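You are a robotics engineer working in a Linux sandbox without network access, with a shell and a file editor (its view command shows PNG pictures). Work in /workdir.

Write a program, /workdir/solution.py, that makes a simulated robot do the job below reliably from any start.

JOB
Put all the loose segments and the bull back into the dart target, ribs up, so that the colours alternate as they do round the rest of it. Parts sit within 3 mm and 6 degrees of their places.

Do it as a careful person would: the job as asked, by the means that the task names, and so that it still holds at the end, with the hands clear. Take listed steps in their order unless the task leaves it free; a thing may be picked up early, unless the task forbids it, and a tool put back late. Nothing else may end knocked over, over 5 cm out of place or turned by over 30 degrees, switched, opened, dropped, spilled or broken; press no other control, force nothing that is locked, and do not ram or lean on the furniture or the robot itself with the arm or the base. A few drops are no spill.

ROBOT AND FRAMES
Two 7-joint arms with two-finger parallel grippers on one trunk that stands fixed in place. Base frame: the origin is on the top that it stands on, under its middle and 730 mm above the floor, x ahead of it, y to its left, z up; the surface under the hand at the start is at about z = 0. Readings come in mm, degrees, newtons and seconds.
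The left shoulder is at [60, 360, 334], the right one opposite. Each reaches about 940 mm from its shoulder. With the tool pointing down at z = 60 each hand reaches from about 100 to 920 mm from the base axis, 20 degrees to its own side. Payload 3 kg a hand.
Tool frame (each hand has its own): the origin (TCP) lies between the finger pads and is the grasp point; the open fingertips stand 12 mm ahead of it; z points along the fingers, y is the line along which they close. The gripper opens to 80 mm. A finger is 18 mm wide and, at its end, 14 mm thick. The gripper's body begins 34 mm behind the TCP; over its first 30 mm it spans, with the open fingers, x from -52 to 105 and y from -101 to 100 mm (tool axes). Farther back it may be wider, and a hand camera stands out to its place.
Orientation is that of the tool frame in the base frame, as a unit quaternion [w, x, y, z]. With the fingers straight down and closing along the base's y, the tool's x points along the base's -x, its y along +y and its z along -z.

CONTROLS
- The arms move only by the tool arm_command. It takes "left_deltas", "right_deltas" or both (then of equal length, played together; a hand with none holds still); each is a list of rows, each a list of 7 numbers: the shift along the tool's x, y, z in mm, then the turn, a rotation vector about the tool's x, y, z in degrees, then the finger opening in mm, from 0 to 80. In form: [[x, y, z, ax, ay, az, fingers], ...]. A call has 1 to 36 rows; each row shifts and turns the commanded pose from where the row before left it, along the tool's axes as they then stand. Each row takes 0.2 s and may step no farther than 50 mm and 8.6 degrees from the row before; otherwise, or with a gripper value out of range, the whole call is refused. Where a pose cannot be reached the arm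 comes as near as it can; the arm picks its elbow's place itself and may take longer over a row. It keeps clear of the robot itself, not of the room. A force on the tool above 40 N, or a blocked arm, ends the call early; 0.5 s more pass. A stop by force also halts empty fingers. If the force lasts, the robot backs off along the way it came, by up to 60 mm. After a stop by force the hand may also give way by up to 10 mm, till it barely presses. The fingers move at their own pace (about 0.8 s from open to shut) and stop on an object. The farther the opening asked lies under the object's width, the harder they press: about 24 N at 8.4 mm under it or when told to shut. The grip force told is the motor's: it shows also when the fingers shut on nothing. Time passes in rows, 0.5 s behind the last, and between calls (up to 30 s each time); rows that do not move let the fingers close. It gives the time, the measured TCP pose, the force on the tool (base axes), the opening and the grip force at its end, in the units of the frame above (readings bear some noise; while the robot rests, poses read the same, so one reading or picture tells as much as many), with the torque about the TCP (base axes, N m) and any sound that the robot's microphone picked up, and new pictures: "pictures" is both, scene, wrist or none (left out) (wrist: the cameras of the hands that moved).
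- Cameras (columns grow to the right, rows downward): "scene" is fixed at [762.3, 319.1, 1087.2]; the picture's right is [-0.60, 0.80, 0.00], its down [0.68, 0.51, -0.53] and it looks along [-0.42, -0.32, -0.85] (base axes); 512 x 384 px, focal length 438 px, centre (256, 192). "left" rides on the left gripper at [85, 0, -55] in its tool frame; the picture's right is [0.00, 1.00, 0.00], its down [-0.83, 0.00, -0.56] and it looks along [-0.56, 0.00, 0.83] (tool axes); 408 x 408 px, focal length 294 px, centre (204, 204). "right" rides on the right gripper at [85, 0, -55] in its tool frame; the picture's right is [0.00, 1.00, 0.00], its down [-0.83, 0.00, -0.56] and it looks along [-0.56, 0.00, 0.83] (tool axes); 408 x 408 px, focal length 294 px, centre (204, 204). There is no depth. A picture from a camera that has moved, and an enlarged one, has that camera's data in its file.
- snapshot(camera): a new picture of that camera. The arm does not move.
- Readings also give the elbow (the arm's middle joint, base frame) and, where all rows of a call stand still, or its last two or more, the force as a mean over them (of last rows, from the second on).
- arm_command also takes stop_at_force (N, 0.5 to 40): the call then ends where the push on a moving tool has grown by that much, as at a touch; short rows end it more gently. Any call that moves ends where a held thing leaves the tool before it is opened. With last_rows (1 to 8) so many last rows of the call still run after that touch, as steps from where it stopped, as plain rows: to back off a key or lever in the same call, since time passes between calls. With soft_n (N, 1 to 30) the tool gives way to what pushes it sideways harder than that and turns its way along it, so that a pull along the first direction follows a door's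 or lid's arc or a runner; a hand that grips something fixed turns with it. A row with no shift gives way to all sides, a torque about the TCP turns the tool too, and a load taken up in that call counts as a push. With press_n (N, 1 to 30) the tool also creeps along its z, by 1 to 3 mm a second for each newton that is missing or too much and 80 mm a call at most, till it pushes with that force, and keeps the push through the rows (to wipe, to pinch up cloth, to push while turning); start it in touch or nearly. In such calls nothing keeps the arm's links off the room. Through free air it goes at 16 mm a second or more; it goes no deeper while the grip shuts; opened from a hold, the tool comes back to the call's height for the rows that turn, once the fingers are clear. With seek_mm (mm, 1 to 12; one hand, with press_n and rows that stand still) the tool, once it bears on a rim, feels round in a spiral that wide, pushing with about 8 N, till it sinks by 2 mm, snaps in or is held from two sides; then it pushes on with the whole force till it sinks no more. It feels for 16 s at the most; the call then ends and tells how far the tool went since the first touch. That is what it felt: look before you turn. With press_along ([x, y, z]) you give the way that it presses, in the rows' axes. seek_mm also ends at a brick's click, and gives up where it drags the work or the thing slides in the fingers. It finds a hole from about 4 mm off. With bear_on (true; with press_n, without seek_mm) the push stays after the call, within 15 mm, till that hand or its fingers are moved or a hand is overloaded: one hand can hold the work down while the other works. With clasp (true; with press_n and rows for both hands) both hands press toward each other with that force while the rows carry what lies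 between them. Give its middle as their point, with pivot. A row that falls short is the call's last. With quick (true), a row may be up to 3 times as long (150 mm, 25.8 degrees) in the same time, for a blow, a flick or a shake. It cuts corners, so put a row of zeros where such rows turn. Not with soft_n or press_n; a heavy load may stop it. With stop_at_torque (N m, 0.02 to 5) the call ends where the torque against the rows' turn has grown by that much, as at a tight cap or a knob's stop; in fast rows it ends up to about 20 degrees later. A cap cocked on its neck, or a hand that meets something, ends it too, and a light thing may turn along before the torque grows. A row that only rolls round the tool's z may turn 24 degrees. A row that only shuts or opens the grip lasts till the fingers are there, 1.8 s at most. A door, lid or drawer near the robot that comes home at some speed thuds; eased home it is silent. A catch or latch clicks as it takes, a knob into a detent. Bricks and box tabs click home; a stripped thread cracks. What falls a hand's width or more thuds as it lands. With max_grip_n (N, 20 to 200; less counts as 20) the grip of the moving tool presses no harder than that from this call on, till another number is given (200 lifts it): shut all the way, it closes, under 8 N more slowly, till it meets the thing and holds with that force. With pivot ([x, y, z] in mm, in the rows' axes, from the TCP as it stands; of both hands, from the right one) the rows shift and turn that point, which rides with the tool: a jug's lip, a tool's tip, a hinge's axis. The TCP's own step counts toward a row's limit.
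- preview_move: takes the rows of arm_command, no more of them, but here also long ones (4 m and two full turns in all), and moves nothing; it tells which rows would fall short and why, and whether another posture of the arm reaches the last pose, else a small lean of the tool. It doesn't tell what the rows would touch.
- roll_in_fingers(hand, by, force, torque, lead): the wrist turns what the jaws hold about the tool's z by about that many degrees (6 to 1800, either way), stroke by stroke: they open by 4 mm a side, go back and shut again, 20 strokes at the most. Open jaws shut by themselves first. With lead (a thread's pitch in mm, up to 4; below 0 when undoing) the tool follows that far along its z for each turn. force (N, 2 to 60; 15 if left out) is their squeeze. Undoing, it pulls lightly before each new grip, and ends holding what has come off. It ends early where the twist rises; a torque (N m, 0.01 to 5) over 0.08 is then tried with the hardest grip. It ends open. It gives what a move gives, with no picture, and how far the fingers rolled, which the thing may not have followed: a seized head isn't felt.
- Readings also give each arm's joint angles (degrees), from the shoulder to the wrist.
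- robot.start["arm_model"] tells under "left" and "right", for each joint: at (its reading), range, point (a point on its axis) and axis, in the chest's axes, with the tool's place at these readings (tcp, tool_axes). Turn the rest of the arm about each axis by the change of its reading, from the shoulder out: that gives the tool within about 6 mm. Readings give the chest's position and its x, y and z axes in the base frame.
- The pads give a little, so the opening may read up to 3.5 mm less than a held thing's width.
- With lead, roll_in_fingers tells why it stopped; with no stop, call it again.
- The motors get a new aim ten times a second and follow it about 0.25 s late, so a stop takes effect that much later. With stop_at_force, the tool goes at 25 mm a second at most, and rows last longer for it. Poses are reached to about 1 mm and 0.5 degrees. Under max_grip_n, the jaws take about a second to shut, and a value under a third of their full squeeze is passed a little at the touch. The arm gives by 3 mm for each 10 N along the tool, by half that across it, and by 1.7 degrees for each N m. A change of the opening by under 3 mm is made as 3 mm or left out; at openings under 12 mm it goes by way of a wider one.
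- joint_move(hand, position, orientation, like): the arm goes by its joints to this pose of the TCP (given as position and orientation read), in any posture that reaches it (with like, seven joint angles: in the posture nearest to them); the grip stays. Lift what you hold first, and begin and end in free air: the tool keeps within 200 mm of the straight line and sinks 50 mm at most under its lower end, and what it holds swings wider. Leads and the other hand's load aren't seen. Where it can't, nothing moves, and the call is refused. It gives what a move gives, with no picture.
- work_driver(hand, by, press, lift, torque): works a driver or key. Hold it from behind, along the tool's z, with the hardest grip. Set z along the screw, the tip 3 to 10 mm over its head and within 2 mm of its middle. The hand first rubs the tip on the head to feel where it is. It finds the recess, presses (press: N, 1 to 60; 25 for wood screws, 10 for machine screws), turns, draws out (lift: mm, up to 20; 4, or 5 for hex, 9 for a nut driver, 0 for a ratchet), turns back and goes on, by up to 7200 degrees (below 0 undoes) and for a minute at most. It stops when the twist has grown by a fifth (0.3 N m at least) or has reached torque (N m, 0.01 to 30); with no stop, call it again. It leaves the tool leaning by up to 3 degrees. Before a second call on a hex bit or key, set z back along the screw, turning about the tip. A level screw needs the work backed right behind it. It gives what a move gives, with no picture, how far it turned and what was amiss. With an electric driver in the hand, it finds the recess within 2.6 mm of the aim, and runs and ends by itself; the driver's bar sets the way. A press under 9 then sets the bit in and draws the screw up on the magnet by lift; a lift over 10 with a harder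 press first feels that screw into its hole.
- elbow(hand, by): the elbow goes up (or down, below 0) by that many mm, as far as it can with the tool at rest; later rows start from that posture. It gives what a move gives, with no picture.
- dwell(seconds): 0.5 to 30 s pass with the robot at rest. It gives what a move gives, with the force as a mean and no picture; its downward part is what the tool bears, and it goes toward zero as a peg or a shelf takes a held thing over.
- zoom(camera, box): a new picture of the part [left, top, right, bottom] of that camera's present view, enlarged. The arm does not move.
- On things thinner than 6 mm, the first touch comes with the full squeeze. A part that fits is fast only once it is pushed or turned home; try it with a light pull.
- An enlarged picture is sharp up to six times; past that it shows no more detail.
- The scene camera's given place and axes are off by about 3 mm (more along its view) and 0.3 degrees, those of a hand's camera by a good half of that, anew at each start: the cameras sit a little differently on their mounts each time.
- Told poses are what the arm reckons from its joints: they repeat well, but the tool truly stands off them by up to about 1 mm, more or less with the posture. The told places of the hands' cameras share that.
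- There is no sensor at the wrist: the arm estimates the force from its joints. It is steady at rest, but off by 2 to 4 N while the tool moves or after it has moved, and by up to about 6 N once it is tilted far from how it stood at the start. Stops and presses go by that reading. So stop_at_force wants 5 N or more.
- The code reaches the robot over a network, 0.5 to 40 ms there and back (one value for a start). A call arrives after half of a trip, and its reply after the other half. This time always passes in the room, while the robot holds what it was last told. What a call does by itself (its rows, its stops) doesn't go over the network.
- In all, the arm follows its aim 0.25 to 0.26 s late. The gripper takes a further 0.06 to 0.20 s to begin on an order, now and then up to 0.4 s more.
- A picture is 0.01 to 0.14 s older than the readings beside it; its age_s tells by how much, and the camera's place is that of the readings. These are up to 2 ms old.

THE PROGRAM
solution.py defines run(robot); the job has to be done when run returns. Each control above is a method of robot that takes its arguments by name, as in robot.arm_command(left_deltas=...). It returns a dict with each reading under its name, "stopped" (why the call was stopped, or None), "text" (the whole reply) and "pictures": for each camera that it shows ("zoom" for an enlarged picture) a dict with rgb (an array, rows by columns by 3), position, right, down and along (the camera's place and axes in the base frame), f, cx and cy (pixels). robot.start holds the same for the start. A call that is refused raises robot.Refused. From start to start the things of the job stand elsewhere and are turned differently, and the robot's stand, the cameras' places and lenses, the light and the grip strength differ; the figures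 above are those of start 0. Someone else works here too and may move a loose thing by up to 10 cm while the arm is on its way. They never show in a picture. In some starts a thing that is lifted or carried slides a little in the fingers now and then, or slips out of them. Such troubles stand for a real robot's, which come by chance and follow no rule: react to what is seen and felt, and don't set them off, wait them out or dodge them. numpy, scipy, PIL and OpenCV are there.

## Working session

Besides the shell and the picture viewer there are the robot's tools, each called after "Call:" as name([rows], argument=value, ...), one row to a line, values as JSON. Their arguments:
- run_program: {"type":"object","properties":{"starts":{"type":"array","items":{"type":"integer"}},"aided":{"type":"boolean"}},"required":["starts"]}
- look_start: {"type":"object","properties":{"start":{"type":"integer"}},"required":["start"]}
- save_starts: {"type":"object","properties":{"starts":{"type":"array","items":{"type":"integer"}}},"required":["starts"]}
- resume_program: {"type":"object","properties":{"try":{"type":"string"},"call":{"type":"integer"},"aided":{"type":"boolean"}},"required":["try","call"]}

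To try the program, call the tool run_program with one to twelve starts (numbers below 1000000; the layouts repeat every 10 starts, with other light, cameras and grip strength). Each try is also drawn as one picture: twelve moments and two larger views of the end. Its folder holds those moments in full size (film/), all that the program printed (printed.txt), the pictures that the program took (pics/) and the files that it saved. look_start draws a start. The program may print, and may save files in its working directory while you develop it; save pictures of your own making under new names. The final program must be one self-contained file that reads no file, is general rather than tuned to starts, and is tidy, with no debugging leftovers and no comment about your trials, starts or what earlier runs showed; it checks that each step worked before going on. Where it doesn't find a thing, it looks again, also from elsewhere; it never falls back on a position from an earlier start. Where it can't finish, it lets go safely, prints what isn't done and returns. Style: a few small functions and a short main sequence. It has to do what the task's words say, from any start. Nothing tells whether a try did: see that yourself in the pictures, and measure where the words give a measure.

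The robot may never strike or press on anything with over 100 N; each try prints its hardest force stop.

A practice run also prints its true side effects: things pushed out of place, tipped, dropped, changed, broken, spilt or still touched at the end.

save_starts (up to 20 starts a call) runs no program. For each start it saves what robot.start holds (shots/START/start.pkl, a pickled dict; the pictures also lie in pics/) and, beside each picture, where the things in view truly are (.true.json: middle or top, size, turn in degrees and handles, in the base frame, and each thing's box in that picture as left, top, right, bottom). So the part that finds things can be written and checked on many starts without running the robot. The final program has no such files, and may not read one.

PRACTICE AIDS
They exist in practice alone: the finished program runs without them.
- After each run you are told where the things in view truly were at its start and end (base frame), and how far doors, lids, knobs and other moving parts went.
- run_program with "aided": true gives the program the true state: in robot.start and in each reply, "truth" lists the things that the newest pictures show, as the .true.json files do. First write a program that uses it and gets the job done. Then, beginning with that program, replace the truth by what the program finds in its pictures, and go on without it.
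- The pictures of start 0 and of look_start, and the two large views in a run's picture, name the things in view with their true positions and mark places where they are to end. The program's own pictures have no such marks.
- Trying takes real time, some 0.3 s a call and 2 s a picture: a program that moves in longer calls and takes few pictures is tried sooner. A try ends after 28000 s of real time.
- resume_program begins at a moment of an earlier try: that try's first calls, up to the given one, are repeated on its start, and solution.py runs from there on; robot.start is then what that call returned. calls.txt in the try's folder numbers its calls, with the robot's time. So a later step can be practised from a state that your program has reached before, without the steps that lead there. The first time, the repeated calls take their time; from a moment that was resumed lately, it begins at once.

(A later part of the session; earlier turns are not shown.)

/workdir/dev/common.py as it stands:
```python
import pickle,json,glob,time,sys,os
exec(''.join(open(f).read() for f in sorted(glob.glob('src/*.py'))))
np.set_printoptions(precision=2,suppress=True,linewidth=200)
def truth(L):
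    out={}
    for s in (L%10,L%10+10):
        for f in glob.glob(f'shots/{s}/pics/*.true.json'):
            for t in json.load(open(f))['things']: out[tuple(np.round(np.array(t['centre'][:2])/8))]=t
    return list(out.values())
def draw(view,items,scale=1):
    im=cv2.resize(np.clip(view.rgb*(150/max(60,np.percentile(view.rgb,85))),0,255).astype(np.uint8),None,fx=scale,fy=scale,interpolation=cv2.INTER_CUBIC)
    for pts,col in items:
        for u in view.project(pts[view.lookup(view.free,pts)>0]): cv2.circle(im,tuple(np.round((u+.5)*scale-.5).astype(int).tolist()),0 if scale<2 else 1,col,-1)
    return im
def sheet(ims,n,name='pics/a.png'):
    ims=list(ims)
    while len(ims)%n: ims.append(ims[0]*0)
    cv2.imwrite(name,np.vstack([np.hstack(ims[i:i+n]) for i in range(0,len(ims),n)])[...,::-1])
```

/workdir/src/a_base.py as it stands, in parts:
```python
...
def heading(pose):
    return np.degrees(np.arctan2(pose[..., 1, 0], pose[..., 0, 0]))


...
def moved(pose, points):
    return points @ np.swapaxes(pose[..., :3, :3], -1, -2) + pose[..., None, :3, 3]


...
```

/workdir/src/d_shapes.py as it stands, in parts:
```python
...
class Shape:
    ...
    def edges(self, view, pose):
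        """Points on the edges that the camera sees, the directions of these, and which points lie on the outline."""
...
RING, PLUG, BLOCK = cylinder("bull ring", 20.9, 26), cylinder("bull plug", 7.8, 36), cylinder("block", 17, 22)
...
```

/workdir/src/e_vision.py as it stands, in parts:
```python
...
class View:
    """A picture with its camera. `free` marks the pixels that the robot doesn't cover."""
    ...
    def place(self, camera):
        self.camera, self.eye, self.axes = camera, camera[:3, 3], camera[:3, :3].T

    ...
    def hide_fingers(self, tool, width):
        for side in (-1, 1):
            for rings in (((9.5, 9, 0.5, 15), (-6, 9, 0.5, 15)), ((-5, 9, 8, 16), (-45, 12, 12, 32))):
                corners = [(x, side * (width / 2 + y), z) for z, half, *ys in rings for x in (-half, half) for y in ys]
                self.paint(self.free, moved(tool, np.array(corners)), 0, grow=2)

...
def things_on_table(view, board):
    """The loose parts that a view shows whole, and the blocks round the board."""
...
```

Call:
run_program(starts=[1,2,3,4,5])

```text
start 1: the program ran to its end; ended at 1016 s after 634 calls; force stops 0; side effects: none; picture: runs/014_start1/film.png
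truly, at the start (base frame, mm): narrow segment middle [339.0, 291.0, 13.0], turned -95.0 degrees; short ring segment middle [496.0, -574.0, 13.0], turned -92.0 degrees; wide segment middle [22.0, 111.0, 13.0], turned -169.0 degrees; long ring segment middle [288.0, 127.0, 13.0], turned -20.0 degrees; narrow segment middle [278.0, -505.0, 13.0], turned 83.0 degrees; short ring segment middle [257.0, -449.0, 13.0], turned 178.0 degrees; wide segment middle [433.0, -430.0, 13.0], turned -103.0 degrees; long ring segment middle [94.0, -483.0, 13.0], turned -32.0 degrees; narrow segment middle [375.0, 144.0, 13.0], turned -85.0 degrees; short ring segment middle [202.0, 250.0, 13.0], turned -101.0 degrees; wide segment middle [318.0, -578.0, 13.0], turned -70.0 degrees; long ring segment middle [329.0, -434.0, 13.0], turned -54.0 degrees; narrow segment middle [57.0, 197.0, 13.0], turned -69.0 degrees; short ring segment middle [172.0, 184.0, 13.0], turned 46.0 degrees; wide segment middle [113.0, -563.0, 13.0], turned 76.0 degrees; long ring segment middle [465.0, 200.0, 13.0], turned -38.0 degrees
truly, at the end (base frame, mm): narrow segment middle [293.0, -111.0, 28.0], turned 63.0 degrees; wide segment middle [22.0, 111.0, 13.0], turned -169.0 degrees; wide segment middle [380.0, -153.0, 37.0], turned -57.0 degrees; wide segment middle [216.0, -71.0, 21.0], turned 63.0 degrees; long ring segment middle [181.0, -55.0, 21.0], turned 63.0 degrees; bull ring middle [391.0, -507.0, 13.0], turned -57.0 degrees
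 0.2 -0.9  6.1] 0.0      tamp 0.1

[69 t771] red long ring segment at 94, -483 right y60 l56 b0 c17.1 -> [383.4 142.6   0. ] RELAY call 488
  touch [-0.3  0.7 18.5] 29.1red long ring segment at 95, -482: the fingers don't get down to the part

[70 t819] red long ring segment at 95, -482 right y60 l56 b0.25 c17.9 -> [383.4 142.6   0. ] RELAY call 500
  touch [ 0.1 -0.1 -0.6] 29.1  fit 71 part [ 0.5  0.2  0.  -0.   0.1  0.5] 0.14red long ring segment at 95, -482: the part isn't seen in the fingers
  touch [-0.4  0.2  2.3] 7.0
[72 t840] red long ring segment at 95, -482 right y75 l56 b0.25 c18.4 -> [383.4 142.6   0. ] RELAY call 513
red long ring segment at 93, -477: the part isn't as it was seen before

[73 t846] red long ring segment at 93, -477 right y90 l56 b0 c15.0 -> [383.4 142.6   0. ] RELAY call 515
  touch [-0.1  0.5 -0.4] 19.5  fit 74 part [ 0.  -0.3 -0.3 -0.  -0.  -0.1] 0.78  touch [ 1.2 -0.4  3.2] 7.4
[75 t807] red long ring segment at 383, 143 left y180 l0 b0.0 c1.3 -> [ 182.5 -226.8    8. ]  call 532
  touch [ 0.6 -0.1  0.2] 32.0  fit 76 part [-0.   0.4  0.2 -0.  -0.3 -0.3] 0.71  fit 77 part [-0.2 -0.2 -0.3  0.1  0.4 -0. ] 0.78  fit 77 board [0.9 1.6 1. ] 0.75  touch [-0.3 -0.4  0.3] 19.2  touch [0.6 0.  6.2] 0.0      tamp 0.2

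[78 t885] red bull plug at 252, 262 right y180 l13 b0.0 c1.2 -> [ 350.  -141.4    8. ]  call 556
  touch [0.2 0.1 0.6] 27.8  fit 79 part [-0.3  0.1 -0.6  0.2 -1.   0.2] 0.78  fit 80 part [-0.4  0.1  0.2  0.1  0.2  0.1] 0.78  fit 80 board [0.2 1.  0.7] 0.64  touch [0.2 0.3 0.1] 14.7  touch [0.5 0.2 6.2] 0.0      tamp 0.2
survey 2 parts 4 blocks []

[89 t984] green bull ring at 273, -668 right y135 l13 b0.0 c1.3 -> [ 350.  -141.4    8. ]  call 606
  touch [ 0.3 -0.2 -0. ] 54.1  fit 90 part [-0.3  0.1 -0.6 -0.  -0.1 -0.1] 0.74  fit 91 part [-0.2  0.2  0.3 -0.4 -0.4 -0.1] 0.68  fit 91 board [0.4 1.1 0.8] 0.59  touch [ 0.7 -0.7 30.5] 40.0  fit 92 part [-0.1  0.1  0.3 -0.6 -0.4 -0.2] 0.69  fit 92 board [0.4 0.9 0.8] 0.58  touch [-0.3  0.3 30.4] 40.0  fit 93 part [-0.1  0.1  0.3 -0.6 -0.3 -0.2] 0.69  fit 93 board [0.5 0.8 0.8] 0.6  touch [ 0.1  0.4 30.4] 40.0green bull ring at 273, -668: the part doesn't go into its cell
    STOP 1016 stopped (right hand): the held thing left the tool; the commanded pose is now the measured one [ 398.9 -511.9   81.8] 0.0
the right arm was stopped on its way
not done: green bull ring at 350, -141
not done: yellow wide segment at 200, -165
not done: black wide segment at 215, -210
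wall 410 cpu 66

start 2: the program ran to its end; ended at 979 s after 628 calls; force stops 0; side effects: none; picture: runs/014_start2/film.png
truly, at the start (base frame, mm): narrow segment middle [241.0, 186.0, 13.0], turned 95.0 degrees; short ring segment middle [469.0, -639.0, 13.0], turned -28.0 degrees; wide segment middle [114.0, 153.0, 13.0], turned -159.0 degrees; long ring segment middle [309.0, 87.0, 13.0], turned 25.0 degrees; narrow segment middle [345.0, -554.0, 13.0], turned -86.0 degrees; short ring segment middle [251.0, -440.0, 13.0], turned -34.0 degrees; wide segment middle [530.0, -462.0, 13.0], turned -154.0 degrees; long ring segment middle [223.0, -519.0, 13.0], turned -5.0 degrees; narrow segment middle [551.0, 97.0, 13.0], turned -142.0 degrees; short ring segment middle [396.0, 211.0, 13.0], turned -73.0 degrees; wide segment middle [326.0, -640.0, 13.0], turned -46.0 degrees; long ring segment middle [387.0, -472.0, 13.0], turned 24.0 degrees; narrow segment middle [219.0, 304.0, 13.0], turned -68.0 degrees; short ring segment middle [107.0, 40.0, 13.0], turned 178.0 degrees; wide segment middle [186.0, -656.0, 13.0], turned -126.0 degrees; long ring segment middle [458.0, 59.0, 13.0], turned -8.0 degrees
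truly, at the end (base frame, mm): narrow segment middle [342.0, -161.0, 21.0], turned 63.0 degrees; short ring segment middle [298.0, -138.0, 21.0], turned 63.0 degrees; wide segment middle [251.0, -214.0, 21.0], turned 99.0 degrees; long ring segment middle [215.0, -220.0, 21.0], turned 99.0 degrees; narrow segment middle [336.0, -180.0, 21.0], turned 81.0 degrees; short ring segment middle [298.0, -242.0, 21.0], turned 117.0 degrees; wide segment middle [266.0, -259.0, 21.0], turned 117.0 degrees; long ring segment middle [234.0, -275.0, 21.0], turned 117.0 degrees; narrow segment middle [337.0, -200.0, 21.0], turned 99.0 degrees; short ring segment middle [354.0, -65.0, 32.0], turned 134.0 degrees; wide segment middle [266.0, -122.0, 21.0], turned 63.0 degrees; long ring segment middle [234.0, -105.0, 21.0], turned 63.0 degrees; narrow segment middle [343.0, -219.0, 21.0], turned 117.0 degrees; short ring segment middle [287.0, -172.0, 21.0], turned 81.0 degrees; wide segment middle [251.0, -167.0, 21.0], turned 81.0 degrees; long ring segment middle [215.0, -161.0, 21.0], turned 81.0 degrees
  touch [-0.6  0.5  0.3] 20.5  fit 60 part [-0.8  0.4  0.4 -0.2 -0.6  1.1] 0.39  touch [-1.1  1.1  3.3] 7.2
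[61 t632] black narrow segment at 559, 88 left y90 l0 b0.0 c0.0 -> [ 331.3 -224.9    8. ]  call 426
  touch [-0.   0.2 -0.7] 35.6  fit 62 part [-0.4 -0.  -0.8 -0.2 -0.   0.1] 0.76  fit 63 part [-0.  -0.2 -0.3 -0.3  0.1 -0.4] 0.71  fit 63 board [ 1.1 -0.1  0.7] 0.62  touch [-0.5  0.4 12.4] 23.0  SEEK [-0.3  1.2 -1.1]  touch [-0.9 -0.3  6.2] 0.0      tamp 0.2

[64 t668] red short ring segment at 108, 38 right y270 l56 b0 c10.0 -> [309.5  87.9   0. ] RELAY call 451
  touch [ 0.6 -0.3 -0.6] 20.2  fit 65 part [ 0.2 -0.5 -0.2  0.1  0.   0.1] 0.89  touch [-0.4 -0.2  2.6] 7.2
[66 t726] red short ring segment at 309, 88 left y270 l0 b0.0 c1.0 -> [ 286.  -172.1    8. ]  call 470
  touch [-0.  -0.   0.5] 19.8  fit 67 part [-0.3 -0.1 -0.7  0.1  0.2 -0.1] 0.72  fit 68 part [-0.  -0.2 -0.  -0.3 -0.   0.2] 0.71  fit 68 board [ 0.7 -0.   0.2] 0.67  touch [-0.6 -0.5 -0.2] 7.2  touch [ 0.1 -0.3  6.2] 0.0      tamp 0.2

[69 t757] black wide segment at 530, -462 right y270 l0 b0 c3.4 -> [559.2  87.8   0. ] RELAY call 493
black wide segment at 529, -462: the part isn't as it was seen before

[71 t801] black wide segment at 529, -462 right y0 l0 b0 c3.4 -> [559.2  87.8   0. ] RELAY call 504
  touch [ 0.4 -0.2  0.5] 20.2  fit 72 part [-0.2  0.  -1.1 -0.1  0.2 -0.1] 0.89  touch [0.7 0.5 3.5] 7.2
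[73 t791] black wide segment at 559, 88 left y180 l0 b0.0 c0.1 -> [ 264.4 -258.8    8. ]  call 519
  touch [ 0.5 -0.   0.3] 19.8    STOP 848 stopped in row 2 (left hand): the held thing left the tool; the commanded pose is now the measured one [560.1  89.3  77.4] 0.0
black wide segment at 560, 89: the part wasn't lifted

[74 t851] red bull plug at 591, 251 left y225 l0 b0.0 c0.0 -> [ 399.5 -190.3    8. ]  call 533
  touch [-0.   0.1  0.9] 28.1  fit 75 part [-0.3 -0.4 -0.   0.  -0.1 -0. ] 0.67  fit 76 part [-0.  -0.1 -0.6  0.2 -0.2 -0. ] 0.76  fit 76 board [1.  0.2 0.3] 0.7  touch [ 0.4 -0.5  0.7] 14.8  touch [0.  0.1 6.3] 0.0      tamp 0.3
survey 1 parts 4 blocks []

[85 t896] black wide segment at 559, 90 left y180 l0 b0.0 c0.1 -> [ 264.4 -258.8    8. ]  call 577
  touch [0.6 0.6 0.2] 19.8  fit 86 part [-0.8  0.   0.1 -0.1 -0.1  0. ] 0.91  fit 87 part [-0.1 -0.1 -0.3  0.   0.3 -0.3] 0.76  fit 87 board [ 1.1  0.2 -0.2] 0.71  touch [-0.  -0.5  0.4] 7.2  touch [-0.3 -0.3  6.3] 0.0      tamp 0.3
survey 0 parts 4 blocks []
not done: green short ring segment at 286, -208
wall 369 cpu 51

start 3: the program ran to its end; ended at 853 s after 553 calls; force stops 0; side effects: none; picture: runs/014_start3/film.png
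truly, at the start (base frame, mm): narrow segment middle [192.0, 190.0, 13.0], turned -82.0 degrees; short ring segment middle [452.0, -508.0, 13.0], turned -172.0 degrees; wide segment middle [74.0, 155.0, 13.0], turned -177.0 degrees; long ring segment middle [290.0, 141.0, 13.0], turned -4.0 degrees; narrow segment middle [296.0, -516.0, 13.0], turned -165.0 degrees; short ring segment middle [202.0, -412.0, 13.0], turned -90.0 degrees; wide segment middle [400.0, -446.0, 13.0], turned -78.0 degrees; long ring segment middle [204.0, -514.0, 13.0], turned -9.0 degrees; narrow segment middle [398.0, 132.0, 13.0], turned -81.0 degrees; short ring segment middle [284.0, 220.0, 13.0], turned -109.0 degrees; wide segment middle [284.0, -624.0, 13.0], turned 38.0 degrees; long ring segment middle [274.0, -394.0, 13.0], turned 46.0 degrees; narrow segment middle [261.0, 316.0, 13.0], turned -55.0 degrees; short ring segment middle [168.0, 91.0, 13.0], turned 113.0 degrees; wide segment middle [194.0, -628.0, 13.0], turned 58.0 degrees; long ring segment middle [348.0, 209.0, 13.0], turned 14.0 degrees
truly, at the end (base frame, mm): narrow segment middle [293.0, -111.0, 21.0], turned 63.0 degrees; short ring segment middle [248.0, -88.0, 21.0], turned 63.0 degrees; wide segment middle [201.0, -163.0, 21.0], turned 99.0 degrees; long ring segment middle [164.0, -170.0, 21.0], turned 99.0 degrees; narrow segment middle [287.0, -130.0, 21.0], turned 81.0 degrees; short ring segment middle [249.0, -192.0, 21.0], turned 117.0 degrees; wide segment middle [201.0, -117.0, 21.0], turned 81.0 degrees; long ring segment middle [184.0, -225.0, 21.0], turned 117.0 degrees; narrow segment middle [285.0, -150.0, 21.0], turned 99.0 degrees; short ring segment middle [237.0, -158.0, 21.0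], turned 99.0 degrees; wide segment middle [216.0, -71.0, 21.0], turned 63.0 degrees; long ring segment middle [183.0, -56.0, 21.0], turned 63.0 degrees; narrow segment middle [293.0, -170.0, 21.0], turned 117.0 degrees; short ring segment middle [237.0, -123.0, 21.0], turned 81.0 degrees; wide segment middle [216.0, -208.0, 21.0], turned 117.0 degrees; long ring segment middle [165.0, -111.0, 21.0], turned 81.0 degrees
-0.1  0.4 -0.4 -0.  -0.   0.1] 0.8  touch [ 1.3 -0.   3. ] 7.4
[58 t524] red long ring segment at 291, 142 left y180 l-21 b0.0 c2.4 -> [ 182.8 -225.2    8. ]  call 389
  touch [ 0.2 -0.6  0.8] 31.9  fit 59 part [ 0.2  0.  -0.1 -0.  -0.1  0. ] 0.94  fit 60 part [ 0.1  0.2 -0.2  0.1  0.   0.4] 0.74  fit 60 board [1.  0.3 0.8] 0.79  touch [ 0.8 -0.  13.6] 19.2  SEEK [-0.9 -0.7 -0.2]  touch [ 0.7 -1.   6.1] 0.0      tamp 0.1

[61 t592] yellow wide segment at 74, 153 right y150 l20 b0 c15.5 -> [291.5 141.7   0. ] RELAY call 414
  touch [ 0.2 -0.3 -0.7] 30.4  fit 62 part [ 0.   0.2 -0.1 -0.1 -0.1  0.2] 0.07yellow wide segment at 74, 154: the part isn't seen in the fingers
  touch [-0.1  0.1  2.1] 7.1
[63 t659] red short ring segment at 200, -415 right y180 l56 b0 c12.4 -> [348.6 209.3   0. ] RELAY call 432
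  touch [-0.4 -0.1 -0.6] 31.6  fit 64 part [ 0.3 -0.  -0.2 -0.   0.1 -0.2] 0.79  touch [0.1 0.4 2.4] 19.2
[65 t635] red short ring segment at 349, 209 left y90 l-13 b0.0 c2.5 -> [ 247.9 -192.2    8. ]  call 453
  touch [0.6 0.6 0.3] 20.1  fit 66 part [-0.4 -0.1 -0.8  0.1  0.4 -0.7] 0.64  fit 67 part [ 0.3  0.7  0.2  0.1 -0.1  0. ] 0.59  fit 67 board [-0.  -0.6  1.3] 0.59  touch [ 0.2  0.3 12.8] 7.1  SEEK [-0.2  1.7 -1.3]  touch [-0.2 -0.4  6.8] 0.0      tamp 0.8

[68 t701] yellow wide segment at 74, 154 right y255 l56 b0 c16.2 -> [291.5 141.7   0. ] RELAY call 479
yellow wide segment at 74, 152: the part isn't as it was seen before

[69 t752] yellow wide segment at 74, 152 right y180 l20 b0 c11.8 -> [291.5 141.7   0. ] RELAY call 486
  touch [ 0.3 -0.1  0.7] 19.8  fit 70 part [ 0.3  0.1 -0.4 -0.1  0.2  0.1] 0.94  touch [0.5 0.5 2.5] 7.1
[71 t747] yellow wide segment at 291, 142 left y270 l13 b0.0 c2.2 -> [ 200.8 -163.6    8. ]  call 503
  touch [ 0.7 -0.5  0.4] 35.6  fit 72 part [ 0.  -0.5 -0.5  0.3 -0.1  0.4] 0.94  fit 73 part [-0.  -1.   1.   0.4  0.1  0. ] 0.87  fit 73 board [-0.3  0.5  1.8] 0.79  touch [-0.1 -0.3  0.1] 23.2  touch [ 0.  -0.7  6. ] 0.0      tamp -0.0

[74 t812] red bull plug at 411, 87 left y45 l0 b0.0 c0.0 -> [ 350.5 -140.2    8. ]  call 525
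red bull plug at 411, 87: the part isn't as it was seen before

[76 t821] red bull plug at 411, 87 left y0 l0 b0.0 c0.0 -> [ 350.5 -140.2    8. ]  call 532
  touch [-0.   0.5  0.5] 27.6  fit 77 part [ 0.  -0.2 -0.9 -0.1  0.2 -0. ] 0.78  fit 78 part [ 0.3  0.1 -0.1 -0.3  0.3 -0. ] 0.67  fit 78 board [-0.2 -0.   1.3] 0.7  touch [ 0.5 -0.3 -0.2] 14.6  touch [0.2 0.2 6.9] 0.0      tamp 0.9
wall 338 cpu 48

start 4: the program ran to its end; ended at 945 s after 608 calls; force stops 0; side effects: none; picture: runs/014_start4/film.png
truly, at the start (base frame, mm): narrow segment middle [415.0, 265.0, 13.0], turned -103.0 degrees; short ring segment middle [544.0, -658.0, 13.0], turned -40.0 degrees; wide segment middle [116.0, 31.0, 13.0], turned -45.0 degrees; long ring segment middle [338.0, 85.0, 13.0], turned -11.0 degrees; narrow segment middle [369.0, -549.0, 13.0], turned 60.0 degrees; short ring segment middle [310.0, -438.0, 13.0], turned -176.0 degrees; wide segment middle [467.0, -544.0, 13.0], turned -119.0 degrees; long ring segment middle [276.0, -570.0, 13.0], turned -18.0 degrees; narrow segment middle [434.0, 73.0, 13.0], turned -99.0 degrees; short ring segment middle [261.0, 134.0, 13.0], turned 103.0 degrees; wide segment middle [323.0, -657.0, 13.0], turned -92.0 degrees; long ring segment middle [200.0, -415.0, 13.0], turned -9.0 degrees; narrow segment middle [104.0, 218.0, 13.0], turned -90.0 degrees; short ring segment middle [189.0, -12.0, 13.0], turned 40.0 degrees; wide segment middle [82.0, -546.0, 13.0], turned -55.0 degrees; long ring segment middle [486.0, 166.0, 13.0], turned 36.0 degrees
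truly, at the end (base frame, mm): narrow segment middle [343.0, -161.0, 21.0], turned 63.0 degrees; short ring segment middle [298.0, -138.0, 21.0], turned 63.0 degrees; wide segment middle [251.0, -213.0, 21.0], turned 99.0 degrees; long ring segment middle [233.0, -106.0, 21.0], turned 63.0 degrees; narrow segment middle [336.0, -180.0, 21.0], turned 81.0 degrees; short ring segment middle [287.0, -173.0, 21.0], turned 81.0 degrees; wide segment middle [251.0, -166.0, 21.0], turned 81.0 degrees; long ring segment middle [234.0, -275.0, 21.0], turned 117.0 degrees; narrow segment middle [336.0, -200.0, 21.0], turned 99.0 degrees; short ring segment middle [287.0, -208.0, 21.0], turned 99.0 degrees; wide segment middle [266.0, -121.0, 21.0], turned 63.0 degrees; long ring segment middle [216.0, -219.0, 21.0], turned 99.0 degrees; narrow segment middle [343.0, -219.0, 21.0], turned 117.0 degrees; short ring segment middle [298.0, -242.0, 21.0], turned 116.0 degrees; wide segment middle [266.0, -258.0, 21.0], turned 117.0 degrees; long ring segment middle [216.0, -161.0, 21.0], turned 81.0 degrees
[485.7 167.3   0. ] RELAY call 429
  touch [ 0.1  0.2 -0.2] 19.8  fit 61 part [-0.1  0.  -0.4  0.  -0.2  0.3] 0.84  touch [ 0.2 -0.3  3.3] 7.2
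[62 t654] yellow wide segment at 486, 167 left y270 l0 b0.0 c0.0 -> [ 251.1 -214.1    8. ]  call 449
  touch [-0.8  0.2  0.8] 35.3  fit 63 part [ 0.1 -0.5 -0.8 -0.4  0.  -0.2] 0.95  fit 64 part [-0.1 -0.6  0.5  0.  -0.   0.2] 0.88  fit 64 board [0.2 0.4 1.2] 0.64  touch [-0.1 -0.4  0.6] 23.2  touch [ 0.1 -0.4  6.8] 0.0      tamp 0.8

[65 t688] green long ring segment at 200, -415 right y60 l56 b0 c13.3 -> [485.7 167.3   0. ] RELAY call 472
green long ring segment at 200, -416: the part isn't as it was seen before

[66 t726] black narrow segment at 115, 218 right y270 l-26 b0 c8.8 -> [485.7 167.3   0. ] RELAY call 478
black narrow segment at 115, 218: the part isn't as it was seen before

[68 t744] green long ring segment at 200, -416 right y90 l50 b0 c10.3 -> [485.7 167.3   0. ] RELAY call 489
  touch [ 0.6  0.3 -0.2] 20.1  fit 69 part [-0.2  0.8 -0.4 -0.1 -0.  -0.1] 0.79  touch [-0.5  0.   3.6] 7.2
[70 t753] green long ring segment at 486, 167 left y180 l0 b0.0 c0.1 -> [ 215.  -219.8    8. ]  call 507
  touch [-0.4  0.9  1.2] 31.9  fit 71 part [ 0.  -0.1 -0.1 -0.1 -0.2  0.3] 0.82  fit 72 part [-0.1  0.  -0.1 -0.   0.   0.1] 0.78  fit 72 board [ 0.7 -0.2  0.5] 0.67  touch [ 0.6  0.5 14.2] 19.0  SEEK [-0.6 -0.1  0.1]  touch [-0.8 -0.3  6.8] 0.0      tamp 0.8

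[73 t785] black narrow segment at 115, 218 right y285 l-13 b0 c8.8 -> [485.7 167.3   0. ] RELAY call 531
  touch [-0.1 -0.  -0.2] 37.2  fit 74 part [-0.2 -0.4 -0.3  0.1  0.3  0.3] 0.9  touch [0.6 0.7 2.8] 23.9
[75 t827] black narrow segment at 486, 167 left y90 l0 b0.0 c0.0 -> [ 332.6 -225.2    8. ]  call 550
black narrow segment at 488, 169: the part isn't as it was seen before

[77 t869] black narrow segment at 488, 169 left y270 l0 b0.0 c0.0 -> [ 332.6 -225.2    8. ]  call 560
  touch [0.  0.3 0.4] 36.5  fit 78 part [-0.4  0.1 -0.5  0.1  0.3  0.5] 0.77  fit 79 part [-0.   0.2 -0.2  0.3  0.1  0.3] 0.76  fit 79 board [0.  0.4 0.9] 0.6  touch [ 0.3 -0.9  1. ] 23.2  touch [-0.2  0.   6.9] 0.0      tamp 0.9

[80 t861] red bull plug at 236, 329 right y0 l-13 b0.0 c1.4 -> [ 400.7 -190.5    8. ]  call 580
  touch [0.1 0.4 0.1] 27.7  fit 81 part [ 0.2 -0.5 -0.2 -0.1  0.  -0. ] 0.95  fit 82 part [ 1.1 -0.   0.1 -0.1 -0.2 -0. ] 0.6  fit 82 board [0.3 0.7 0.9] 0.64  touch [ 0.6  0.2 13.3] 14.4  SEEK [-2.4 -0.8 -1.1]  touch [0.  0.1 6.5] 0.0      tamp 0.5
wall 360 cpu 52

start 5: the program ran to its end; ended at 943 s after 609 calls; force stops 0; side effects: none; picture: runs/014_start5/film.png
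truly, at the start (base frame, mm): narrow segment middle [267.0, 609.0, 13.0], turned -85.0 degrees; short ring segment middle [462.0, -187.0, 13.0], turned 22.0 degrees; wide segment middle [162.0, 512.0, 13.0], turned 148.0 degrees; long ring segment middle [185.0, 388.0, 13.0], turned -5.0 degrees; narrow segment middle [340.0, -216.0, 13.0], turned -110.0 degrees; short ring segment middle [120.0, 10.0, 13.0], turned -67.0 degrees; wide segment middle [480.0, -79.0, 13.0], turned -26.0 degrees; long ring segment middle [210.0, -166.0, 13.0], turned 1.0 degrees; narrow segment middle [466.0, 478.0, 13.0], turned 178.0 degrees; short ring segment middle [282.0, 475.0, 13.0], turned -83.0 degrees; wide segment middle [180.0, -297.0, 13.0], turned -83.0 degrees; long ring segment middle [297.0, -92.0, 13.0], turned 18.0 degrees; narrow segment middle [107.0, 627.0, 13.0], turned -55.0 degrees; short ring segment middle [256.0, 404.0, 13.0], turned 105.0 degrees; wide segment middle [-22.0, -215.0, 13.0], turned -58.0 degrees; long ring segment middle [413.0, 541.0, 13.0], turned 98.0 degrees
truly, at the end (base frame, mm): narrow segment middle [293.0, 189.0, 21.0], turned 63.0 degrees; short ring segment middle [237.0, 142.0, 21.0], turned 99.0 degrees; wide segment middle [201.0, 137.0, 21.0], turned 99.0 degrees; long ring segment middle [185.0, 388.0, 13.0], turned -5.0 degrees; narrow segment middle [292.0, 130.0, 21.0], turned 117.0 degrees; short ring segment middle [120.0, 10.0, 13.0], turned -67.0 degrees; wide segment middle [201.0, 184.0, 21.0], turned 81.0 degrees; long ring segment middle [165.0, 189.0, 21.0], turned 81.0 degrees; narrow segment middle [286.0, 150.0, 21.0], turned 99.0 degrees; short ring segment middle [248.0, 212.0, 21.0], turned 63.0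 degrees; wide segment middle [216.0, 228.0, 21.0], turned 63.0 degrees; long ring segment middle [165.0, 131.0, 21.0], turned 99.0 degrees; narrow segment middle [286.0, 170.0, 21.0], turned 81.0 degrees; short ring segment middle [237.0, 178.0, 21.0], turned 81.0 degrees; wide segment middle [-22.0, -215.0, 13.0], turned -58.0 degrees; long ring segment middle [184.0, 76.0, 21.0], turned 117.0 degrees
hort ring segment at 471, -240 right y90 l0 b0.0 c0.0 -> [237.1 177.4   8. ]  call 393
  touch [-0.6 -0.8  0. ] 19.5  fit 59 part [-0.1 -0.  -0.6 -0.  -0.  -0.7] 0.76  fit 60 part [-0.1  0.4  0.1 -0.   0.1 -1. ] 0.67  fit 60 board [-0.8 -0.1  0.8] 0.7  touch [0.2 1.  0.5] 6.9  touch [0.4 0.7 6.5] 0.0      tamp 0.5

[61 t598] yellow wide segment at 160, 512 left y0 l56 b0 c9.5 -> [ 470.8 -239.6    0. ] RELAY call 417
  touch [ 0.9 -0.2 -0.6] 19.5  fit 62 part [ 0.4  0.1 -0.5 -0.   0.1 -0. ] 0.95  touch [ 0.  -0.5  1.7] 7.3
[63 t635] yellow wide segment at 471, -240 right y0 l0 b0.0 c0.0 -> [201.2 135.5   8. ]  call 438
yellow wide segment at 470, -240: the part isn't as it was seen before

[65 t681] yellow wide segment at 470, -240 right y90 l0 b0.0 c0.0 -> [201.2 135.5   8. ]  call 450
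  touch [-0.5  0.   0.8] 36.0  fit 66 part [ 0.   0.  -0.9  0.3 -0.1 -0.2] 0.92  fit 67 part [-0.   0.7  0.6 -0.6 -0.   0.1] 0.83  fit 67 board [-0.3 -0.2  0.1] 0.7  touch [-0.1 -0.1 13.5] 23.1  SEEK [-0.8  1.4 -0.6]  touch [0.  0.8 6.6] 0.0      tamp 0.6

[68 t671] yellow wide segment at 181, -296 left y180 l56 b0 c9.6 -> [ 470.8 -239.6    0. ] RELAY call 471
  touch [ 0.5  0.6 -0.2] 19.8  fit 69 part [-0.7 -0.4 -1.  -0.1 -0.2 -0.6] 0.8  touch [ 0.1 -0.1  2.9] 7.3
[70 t721] yellow wide segment at 471, -240 right y180 l0 b0.0 c0.4 -> [215.4 228.1   8. ]  call 489
yellow wide segment at 470, -240: the part isn't as it was seen before

[72 t764] yellow wide segment at 470, -240 right y180 l-13 b0.0 c1.7 -> [215.4 228.1   8. ]  call 501
yellow wide segment at 470, -241: the part isn't as it was seen before

[74 t774] yellow wide segment at 470, -241 right y0 l13 b0.0 c3.0 -> [215.4 228.1   8. ]  call 509
  touch [-0.  -0.3  0.2] 20.5  fit 75 part [ 0.4  0.1 -0.9 -0.  -0.3  0.1] 0.92  fit 76 part [ 0.7  0.2  0.7  0.1 -0.2 -0. ] 0.92  fit 76 board [-0.8  0.3  1.1] 0.77  touch [0.6 0.2 2.3] 6.9  SEEK [ 0.9 -1.  -1.5]  touch [ 0.  -1.   6.4] 0.0      tamp 0.4

[77 t754] red bull plug at 280, 538 left y225 l26 b0.0 c2.7 -> [350.7 159.9   8. ]  call 531
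  touch [ 0.2 -0.2  0.9] 28.1  fit 78 part [-0.1 -0.5 -0.8  0.6 -1.1  0. ] 0.78  fit 79 part [-0.4 -0.3  0.1 -0.3  0.3 -0. ] 0.81  fit 79 board [-0.6  0.7  1. ] 0.7  touch [ 0.  -0.3 -0.7] 14.2  touch [ 1.2 -0.2  5.9] 0.0      tamp -0.1
survey 3 parts 5 blocks []
survey 3 parts 5 blocks []
not done: green long ring segment at 183, 244
not done: red short ring segment at 249, 107
not done: black wide segment at 216, 91
wall 380 cpu 74
```

```bash
cd /workdir; for s in 1 2 3 4 5; do echo "== $s"; grep -B1 -E "STOP|SOUND|not seated|doesn't|don't|wasn't|stopped|isn't seen|can't|no clear" runs/014_start$s/printed.txt | grep -v '^--' | sed -E 's/fit [0-9]+ (part|board) \[[^]]*\]//g; s/; the commanded pose is now the measured one//; s/  +/ /g' | cut -c1-260; done | head -90
```

```text
== 1
[18 t131] black wide segment at 473, -497 right y90 l26 b0.0 c3.4 -> [ 200.3 -117.8 8. ] call 94
 touch [ 0. -0.3 -0.1] 35.8 0.92 STOP 144 stopped (right hand): the held thing left the tool [ 361. -198.1 84.3] 0.0
black wide segment at 473, -497: the right arm was stopped on its way
[23 t152] green bull ring at 207, -704 right y90 l13 b0.0 c1.3 -> [ 350. -141.4 8. ] call 129
 touch [-0.5 -0.4 0.3] 53.8 0.79 STOP 203 stopped (right hand): the held thing left the tool [ 278.8 -661.9 80.4] 0.0
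green bull ring at 207, -704: the right arm was stopped on its way
 touch [-0.3 -0.4 0.3] 35.8 0.82 0.77 0.69 touch [-0.2 0. 13.3] 23.0 SEEK [-1.5 -1.4 5.7] touch [ 0.5 0.6 12.6] 0.0 tamp 6.6
not seated?
[69 t771] red long ring segment at 94, -483 right y60 l56 b0 c17.1 -> [383.4 142.6 0. ] RELAY call 488
 touch [-0.3 0.7 18.5] 29.1red long ring segment at 95, -482: the fingers don't get down to the part
[70 t819] red long ring segment at 95, -482 right y60 l56 b0.25 c17.9 -> [383.4 142.6 0. ] RELAY call 500
 touch [ 0.1 -0.1 -0.6] 29.1 0.14red long ring segment at 95, -482: the part isn't seen in the fingers
[89 t984] green bull ring at 273, -668 right y135 l13 b0.0 c1.3 -> [ 350. -141.4 8. ] call 606
 touch [ 0.3 -0.2 -0. ] 54.1 0.74 0.68 0.59 touch [ 0.7 -0.7 30.5] 40.0 0.69 0.58 touch [-0.3 0.3 30.4] 40.0 0.69 0.6 touch [ 0.1 0.4 30.4] 40.0green bull ring at 273, -668: the part doesn't go into its cell
 STOP 1016 stopped (right hand): the held thing left the tool [ 398.9 -511.9 81.8] 0.0
the right arm was stopped on its way
== 2
[27 t172] green short ring segment at 398, 212 left y90 l0 b0.0 c1.4 -> [ 285.9 -208.1 8. ] call 159
 touch [ 0.4 -0.2 0. ] 19.8 0.69 STOP 261 stopped (left hand): the held thing left the tool [ 347. -105.8 78.9] 0.0
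green short ring segment at 397, 210: the left arm was stopped on its way
[73 t791] black wide segment at 559, 88 left y180 l0 b0.0 c0.1 -> [ 264.4 -258.8 8. ] call 519
 touch [ 0.5 -0. 0.3] 19.8 STOP 848 stopped in row 2 (left hand): the held thing left the tool [560.1 89.3 77.4] 0.0
black wide segment at 560, 89: the part wasn't lifted
== 3
[61 t592] yellow wide segment at 74, 153 right y150 l20 b0 c15.5 -> [291.5 141.7 0. ] RELAY call 414
 touch [ 0.2 -0.3 -0.7] 30.4 0.07yellow wide segment at 74, 154: the part isn't seen in the fingers
== 4
[56 t574] green long ring segment at 200, -415 right y105 l50 b0 c12.1 -> [485.7 167.3 0. ] RELAY call 401
 touch [ 0.2 -0.3 -0.6] 25.1 0.18green long ring segment at 200, -415: the part isn't seen in the fingers
== 5
[12 t60] green short ring segment at 462, -185 right y90 l0 b0.0 c0.0 -> [237.3 141.4 8. ] call 45
 touch [-0.1 -0.3 0.4] 20.1green short ring segment at 463, -186: the fingers don't hold the part
[31 t281] green bull ring at 254, -253 left y0 l-13 b0.0 c1.4 -> [350.7 159.9 8. ] call 195
 touch [ 1. -0.4 12.3] 53.8green bull ring at 254, -254: the fingers don't get down to the part
```

```bash
cd /workdir; ls runs/014_start1/film | tail -4; cat > dev/t.py <<'E'
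exec(open('dev/common.py').read())
ims=[]
for r,ns in (('014_start1',(80,87,91)),('014_start2',(76,79,83))):
    L=pickle.load(open(f'runs/{r}/log.pkl','rb'))
    for n in ns: ims.append(cv2.resize(draw(View(L[n]['picture']),[]),(540,540),interpolation=cv2.INTER_CUBIC))
sheet(ims,3)
E
python dev/t.py
```

```text
08_632s.png
09_782s.png
10_915s.png
11_1016s.png
```

View /workdir/pics/a.png

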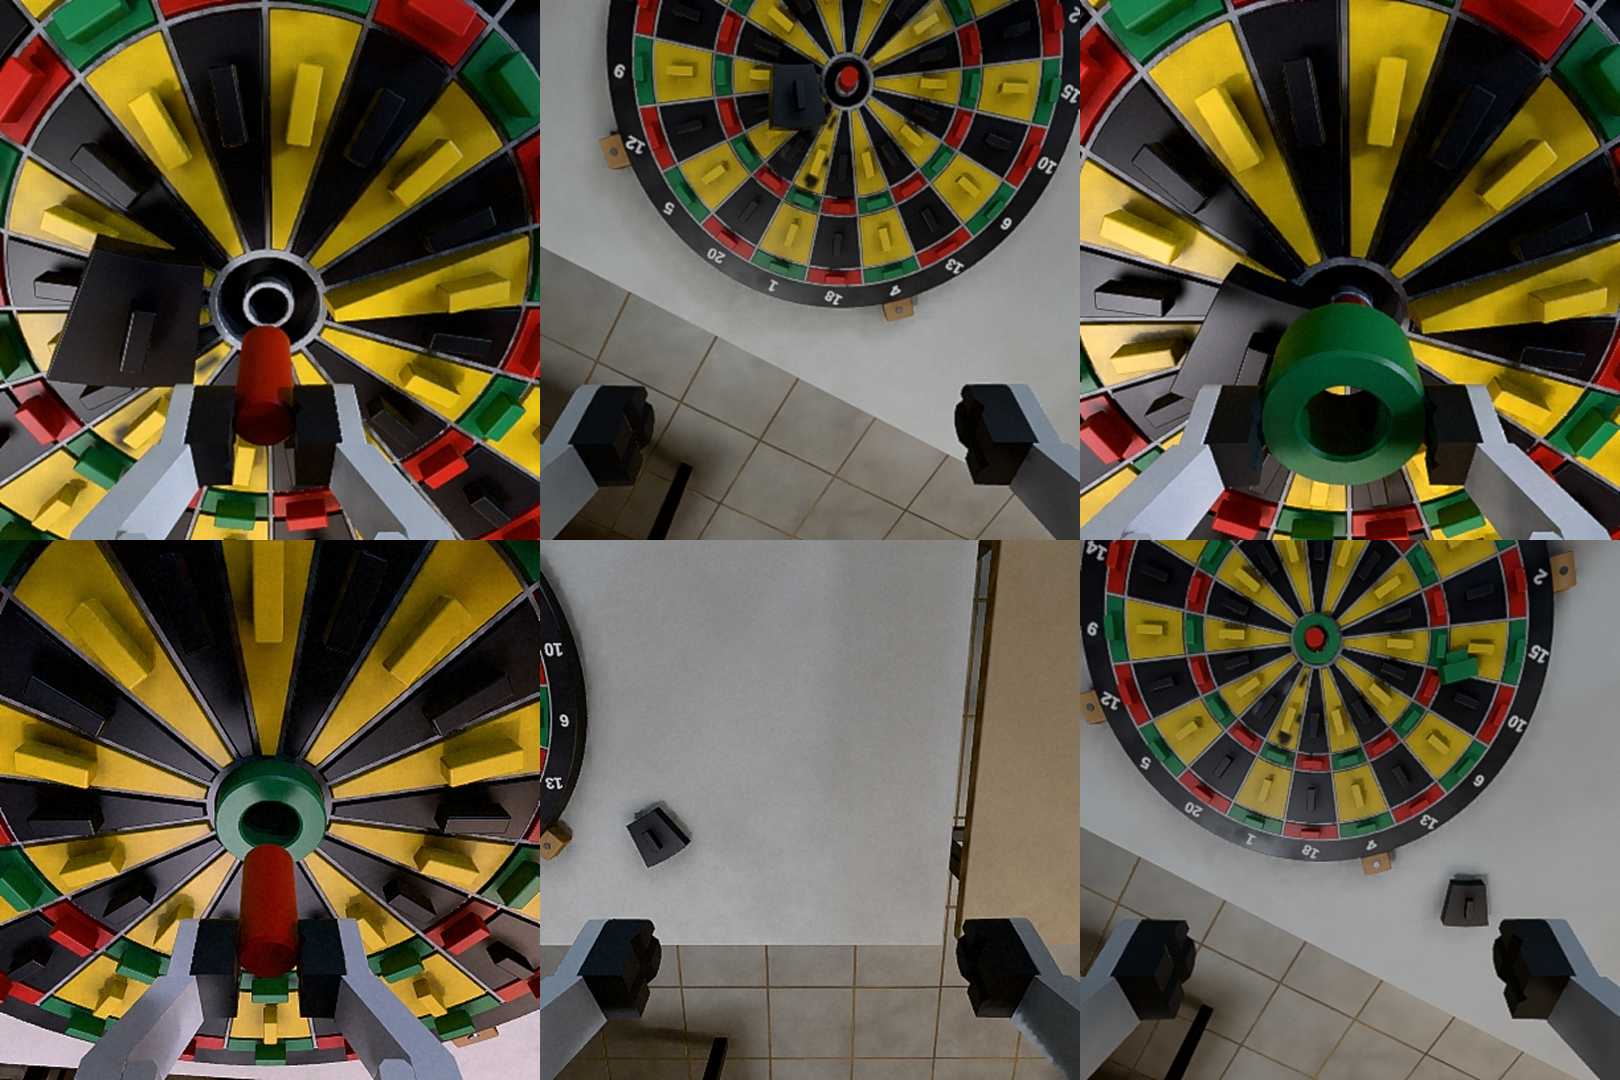

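```bash
cd /workdir; cat >> dev/common.py <<'E'
def load(run): return pickle.load(open(f'runs/{run}/log.pkl','rb'))
def view_of(e):
    v=View(e['picture'])
    if 'camera' in e: v.place(e['camera'])
    if 'tool' in e: v.hide_fingers(e['tool'],e['width'])
    return v
E
cat > dev/t.py <<'E'
exec(open('dev/common.py').read())
ims=[]
for r,ns in (('014_start5',(63,70,72,74)),('014_start2',(69,71)),('014_start3',(74,68)),('014_start4',(65,66,75))):
    L=load(r)
    for n in ns:
        v=view_of(L[n]); th=[t for t in things_on_table(v,L[0]['board']) if t.shape is not BLOCK]
        print(r,n,[(str(t),round(heading(t.pose)),round(t.score,2)) for t in th])
        ims.append(draw(v,[(moved(t.pose,t.shape.edges(v,t.pose)[0]),(255,0,255)) for t in th]))
sheet(ims,4)
E
python dev/t.py
```

```text
014_start5 63 []
014_start5 70 []
014_start5 72 []
014_start5 74 [('yellow wide segment at 470, -241', 30, np.float64(0.87))]
014_start2 69 []
014_start2 71 [('black wide segment at 530, -461', -63, np.float64(0.43))]
014_start3 74 []
014_start3 68 [('yellow wide segment at 74, 152', -117, np.float64(0.85))]
014_start4 65 [('green long ring segment at 200, -416', 97, np.float64(0.56))]
014_start4 66 [('black narrow segment at 116, 221', 0, np.float64(0.53)), ('red bull plug at 238, 332', 0, np.float64(0.72))]
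014_start4 75 []
```

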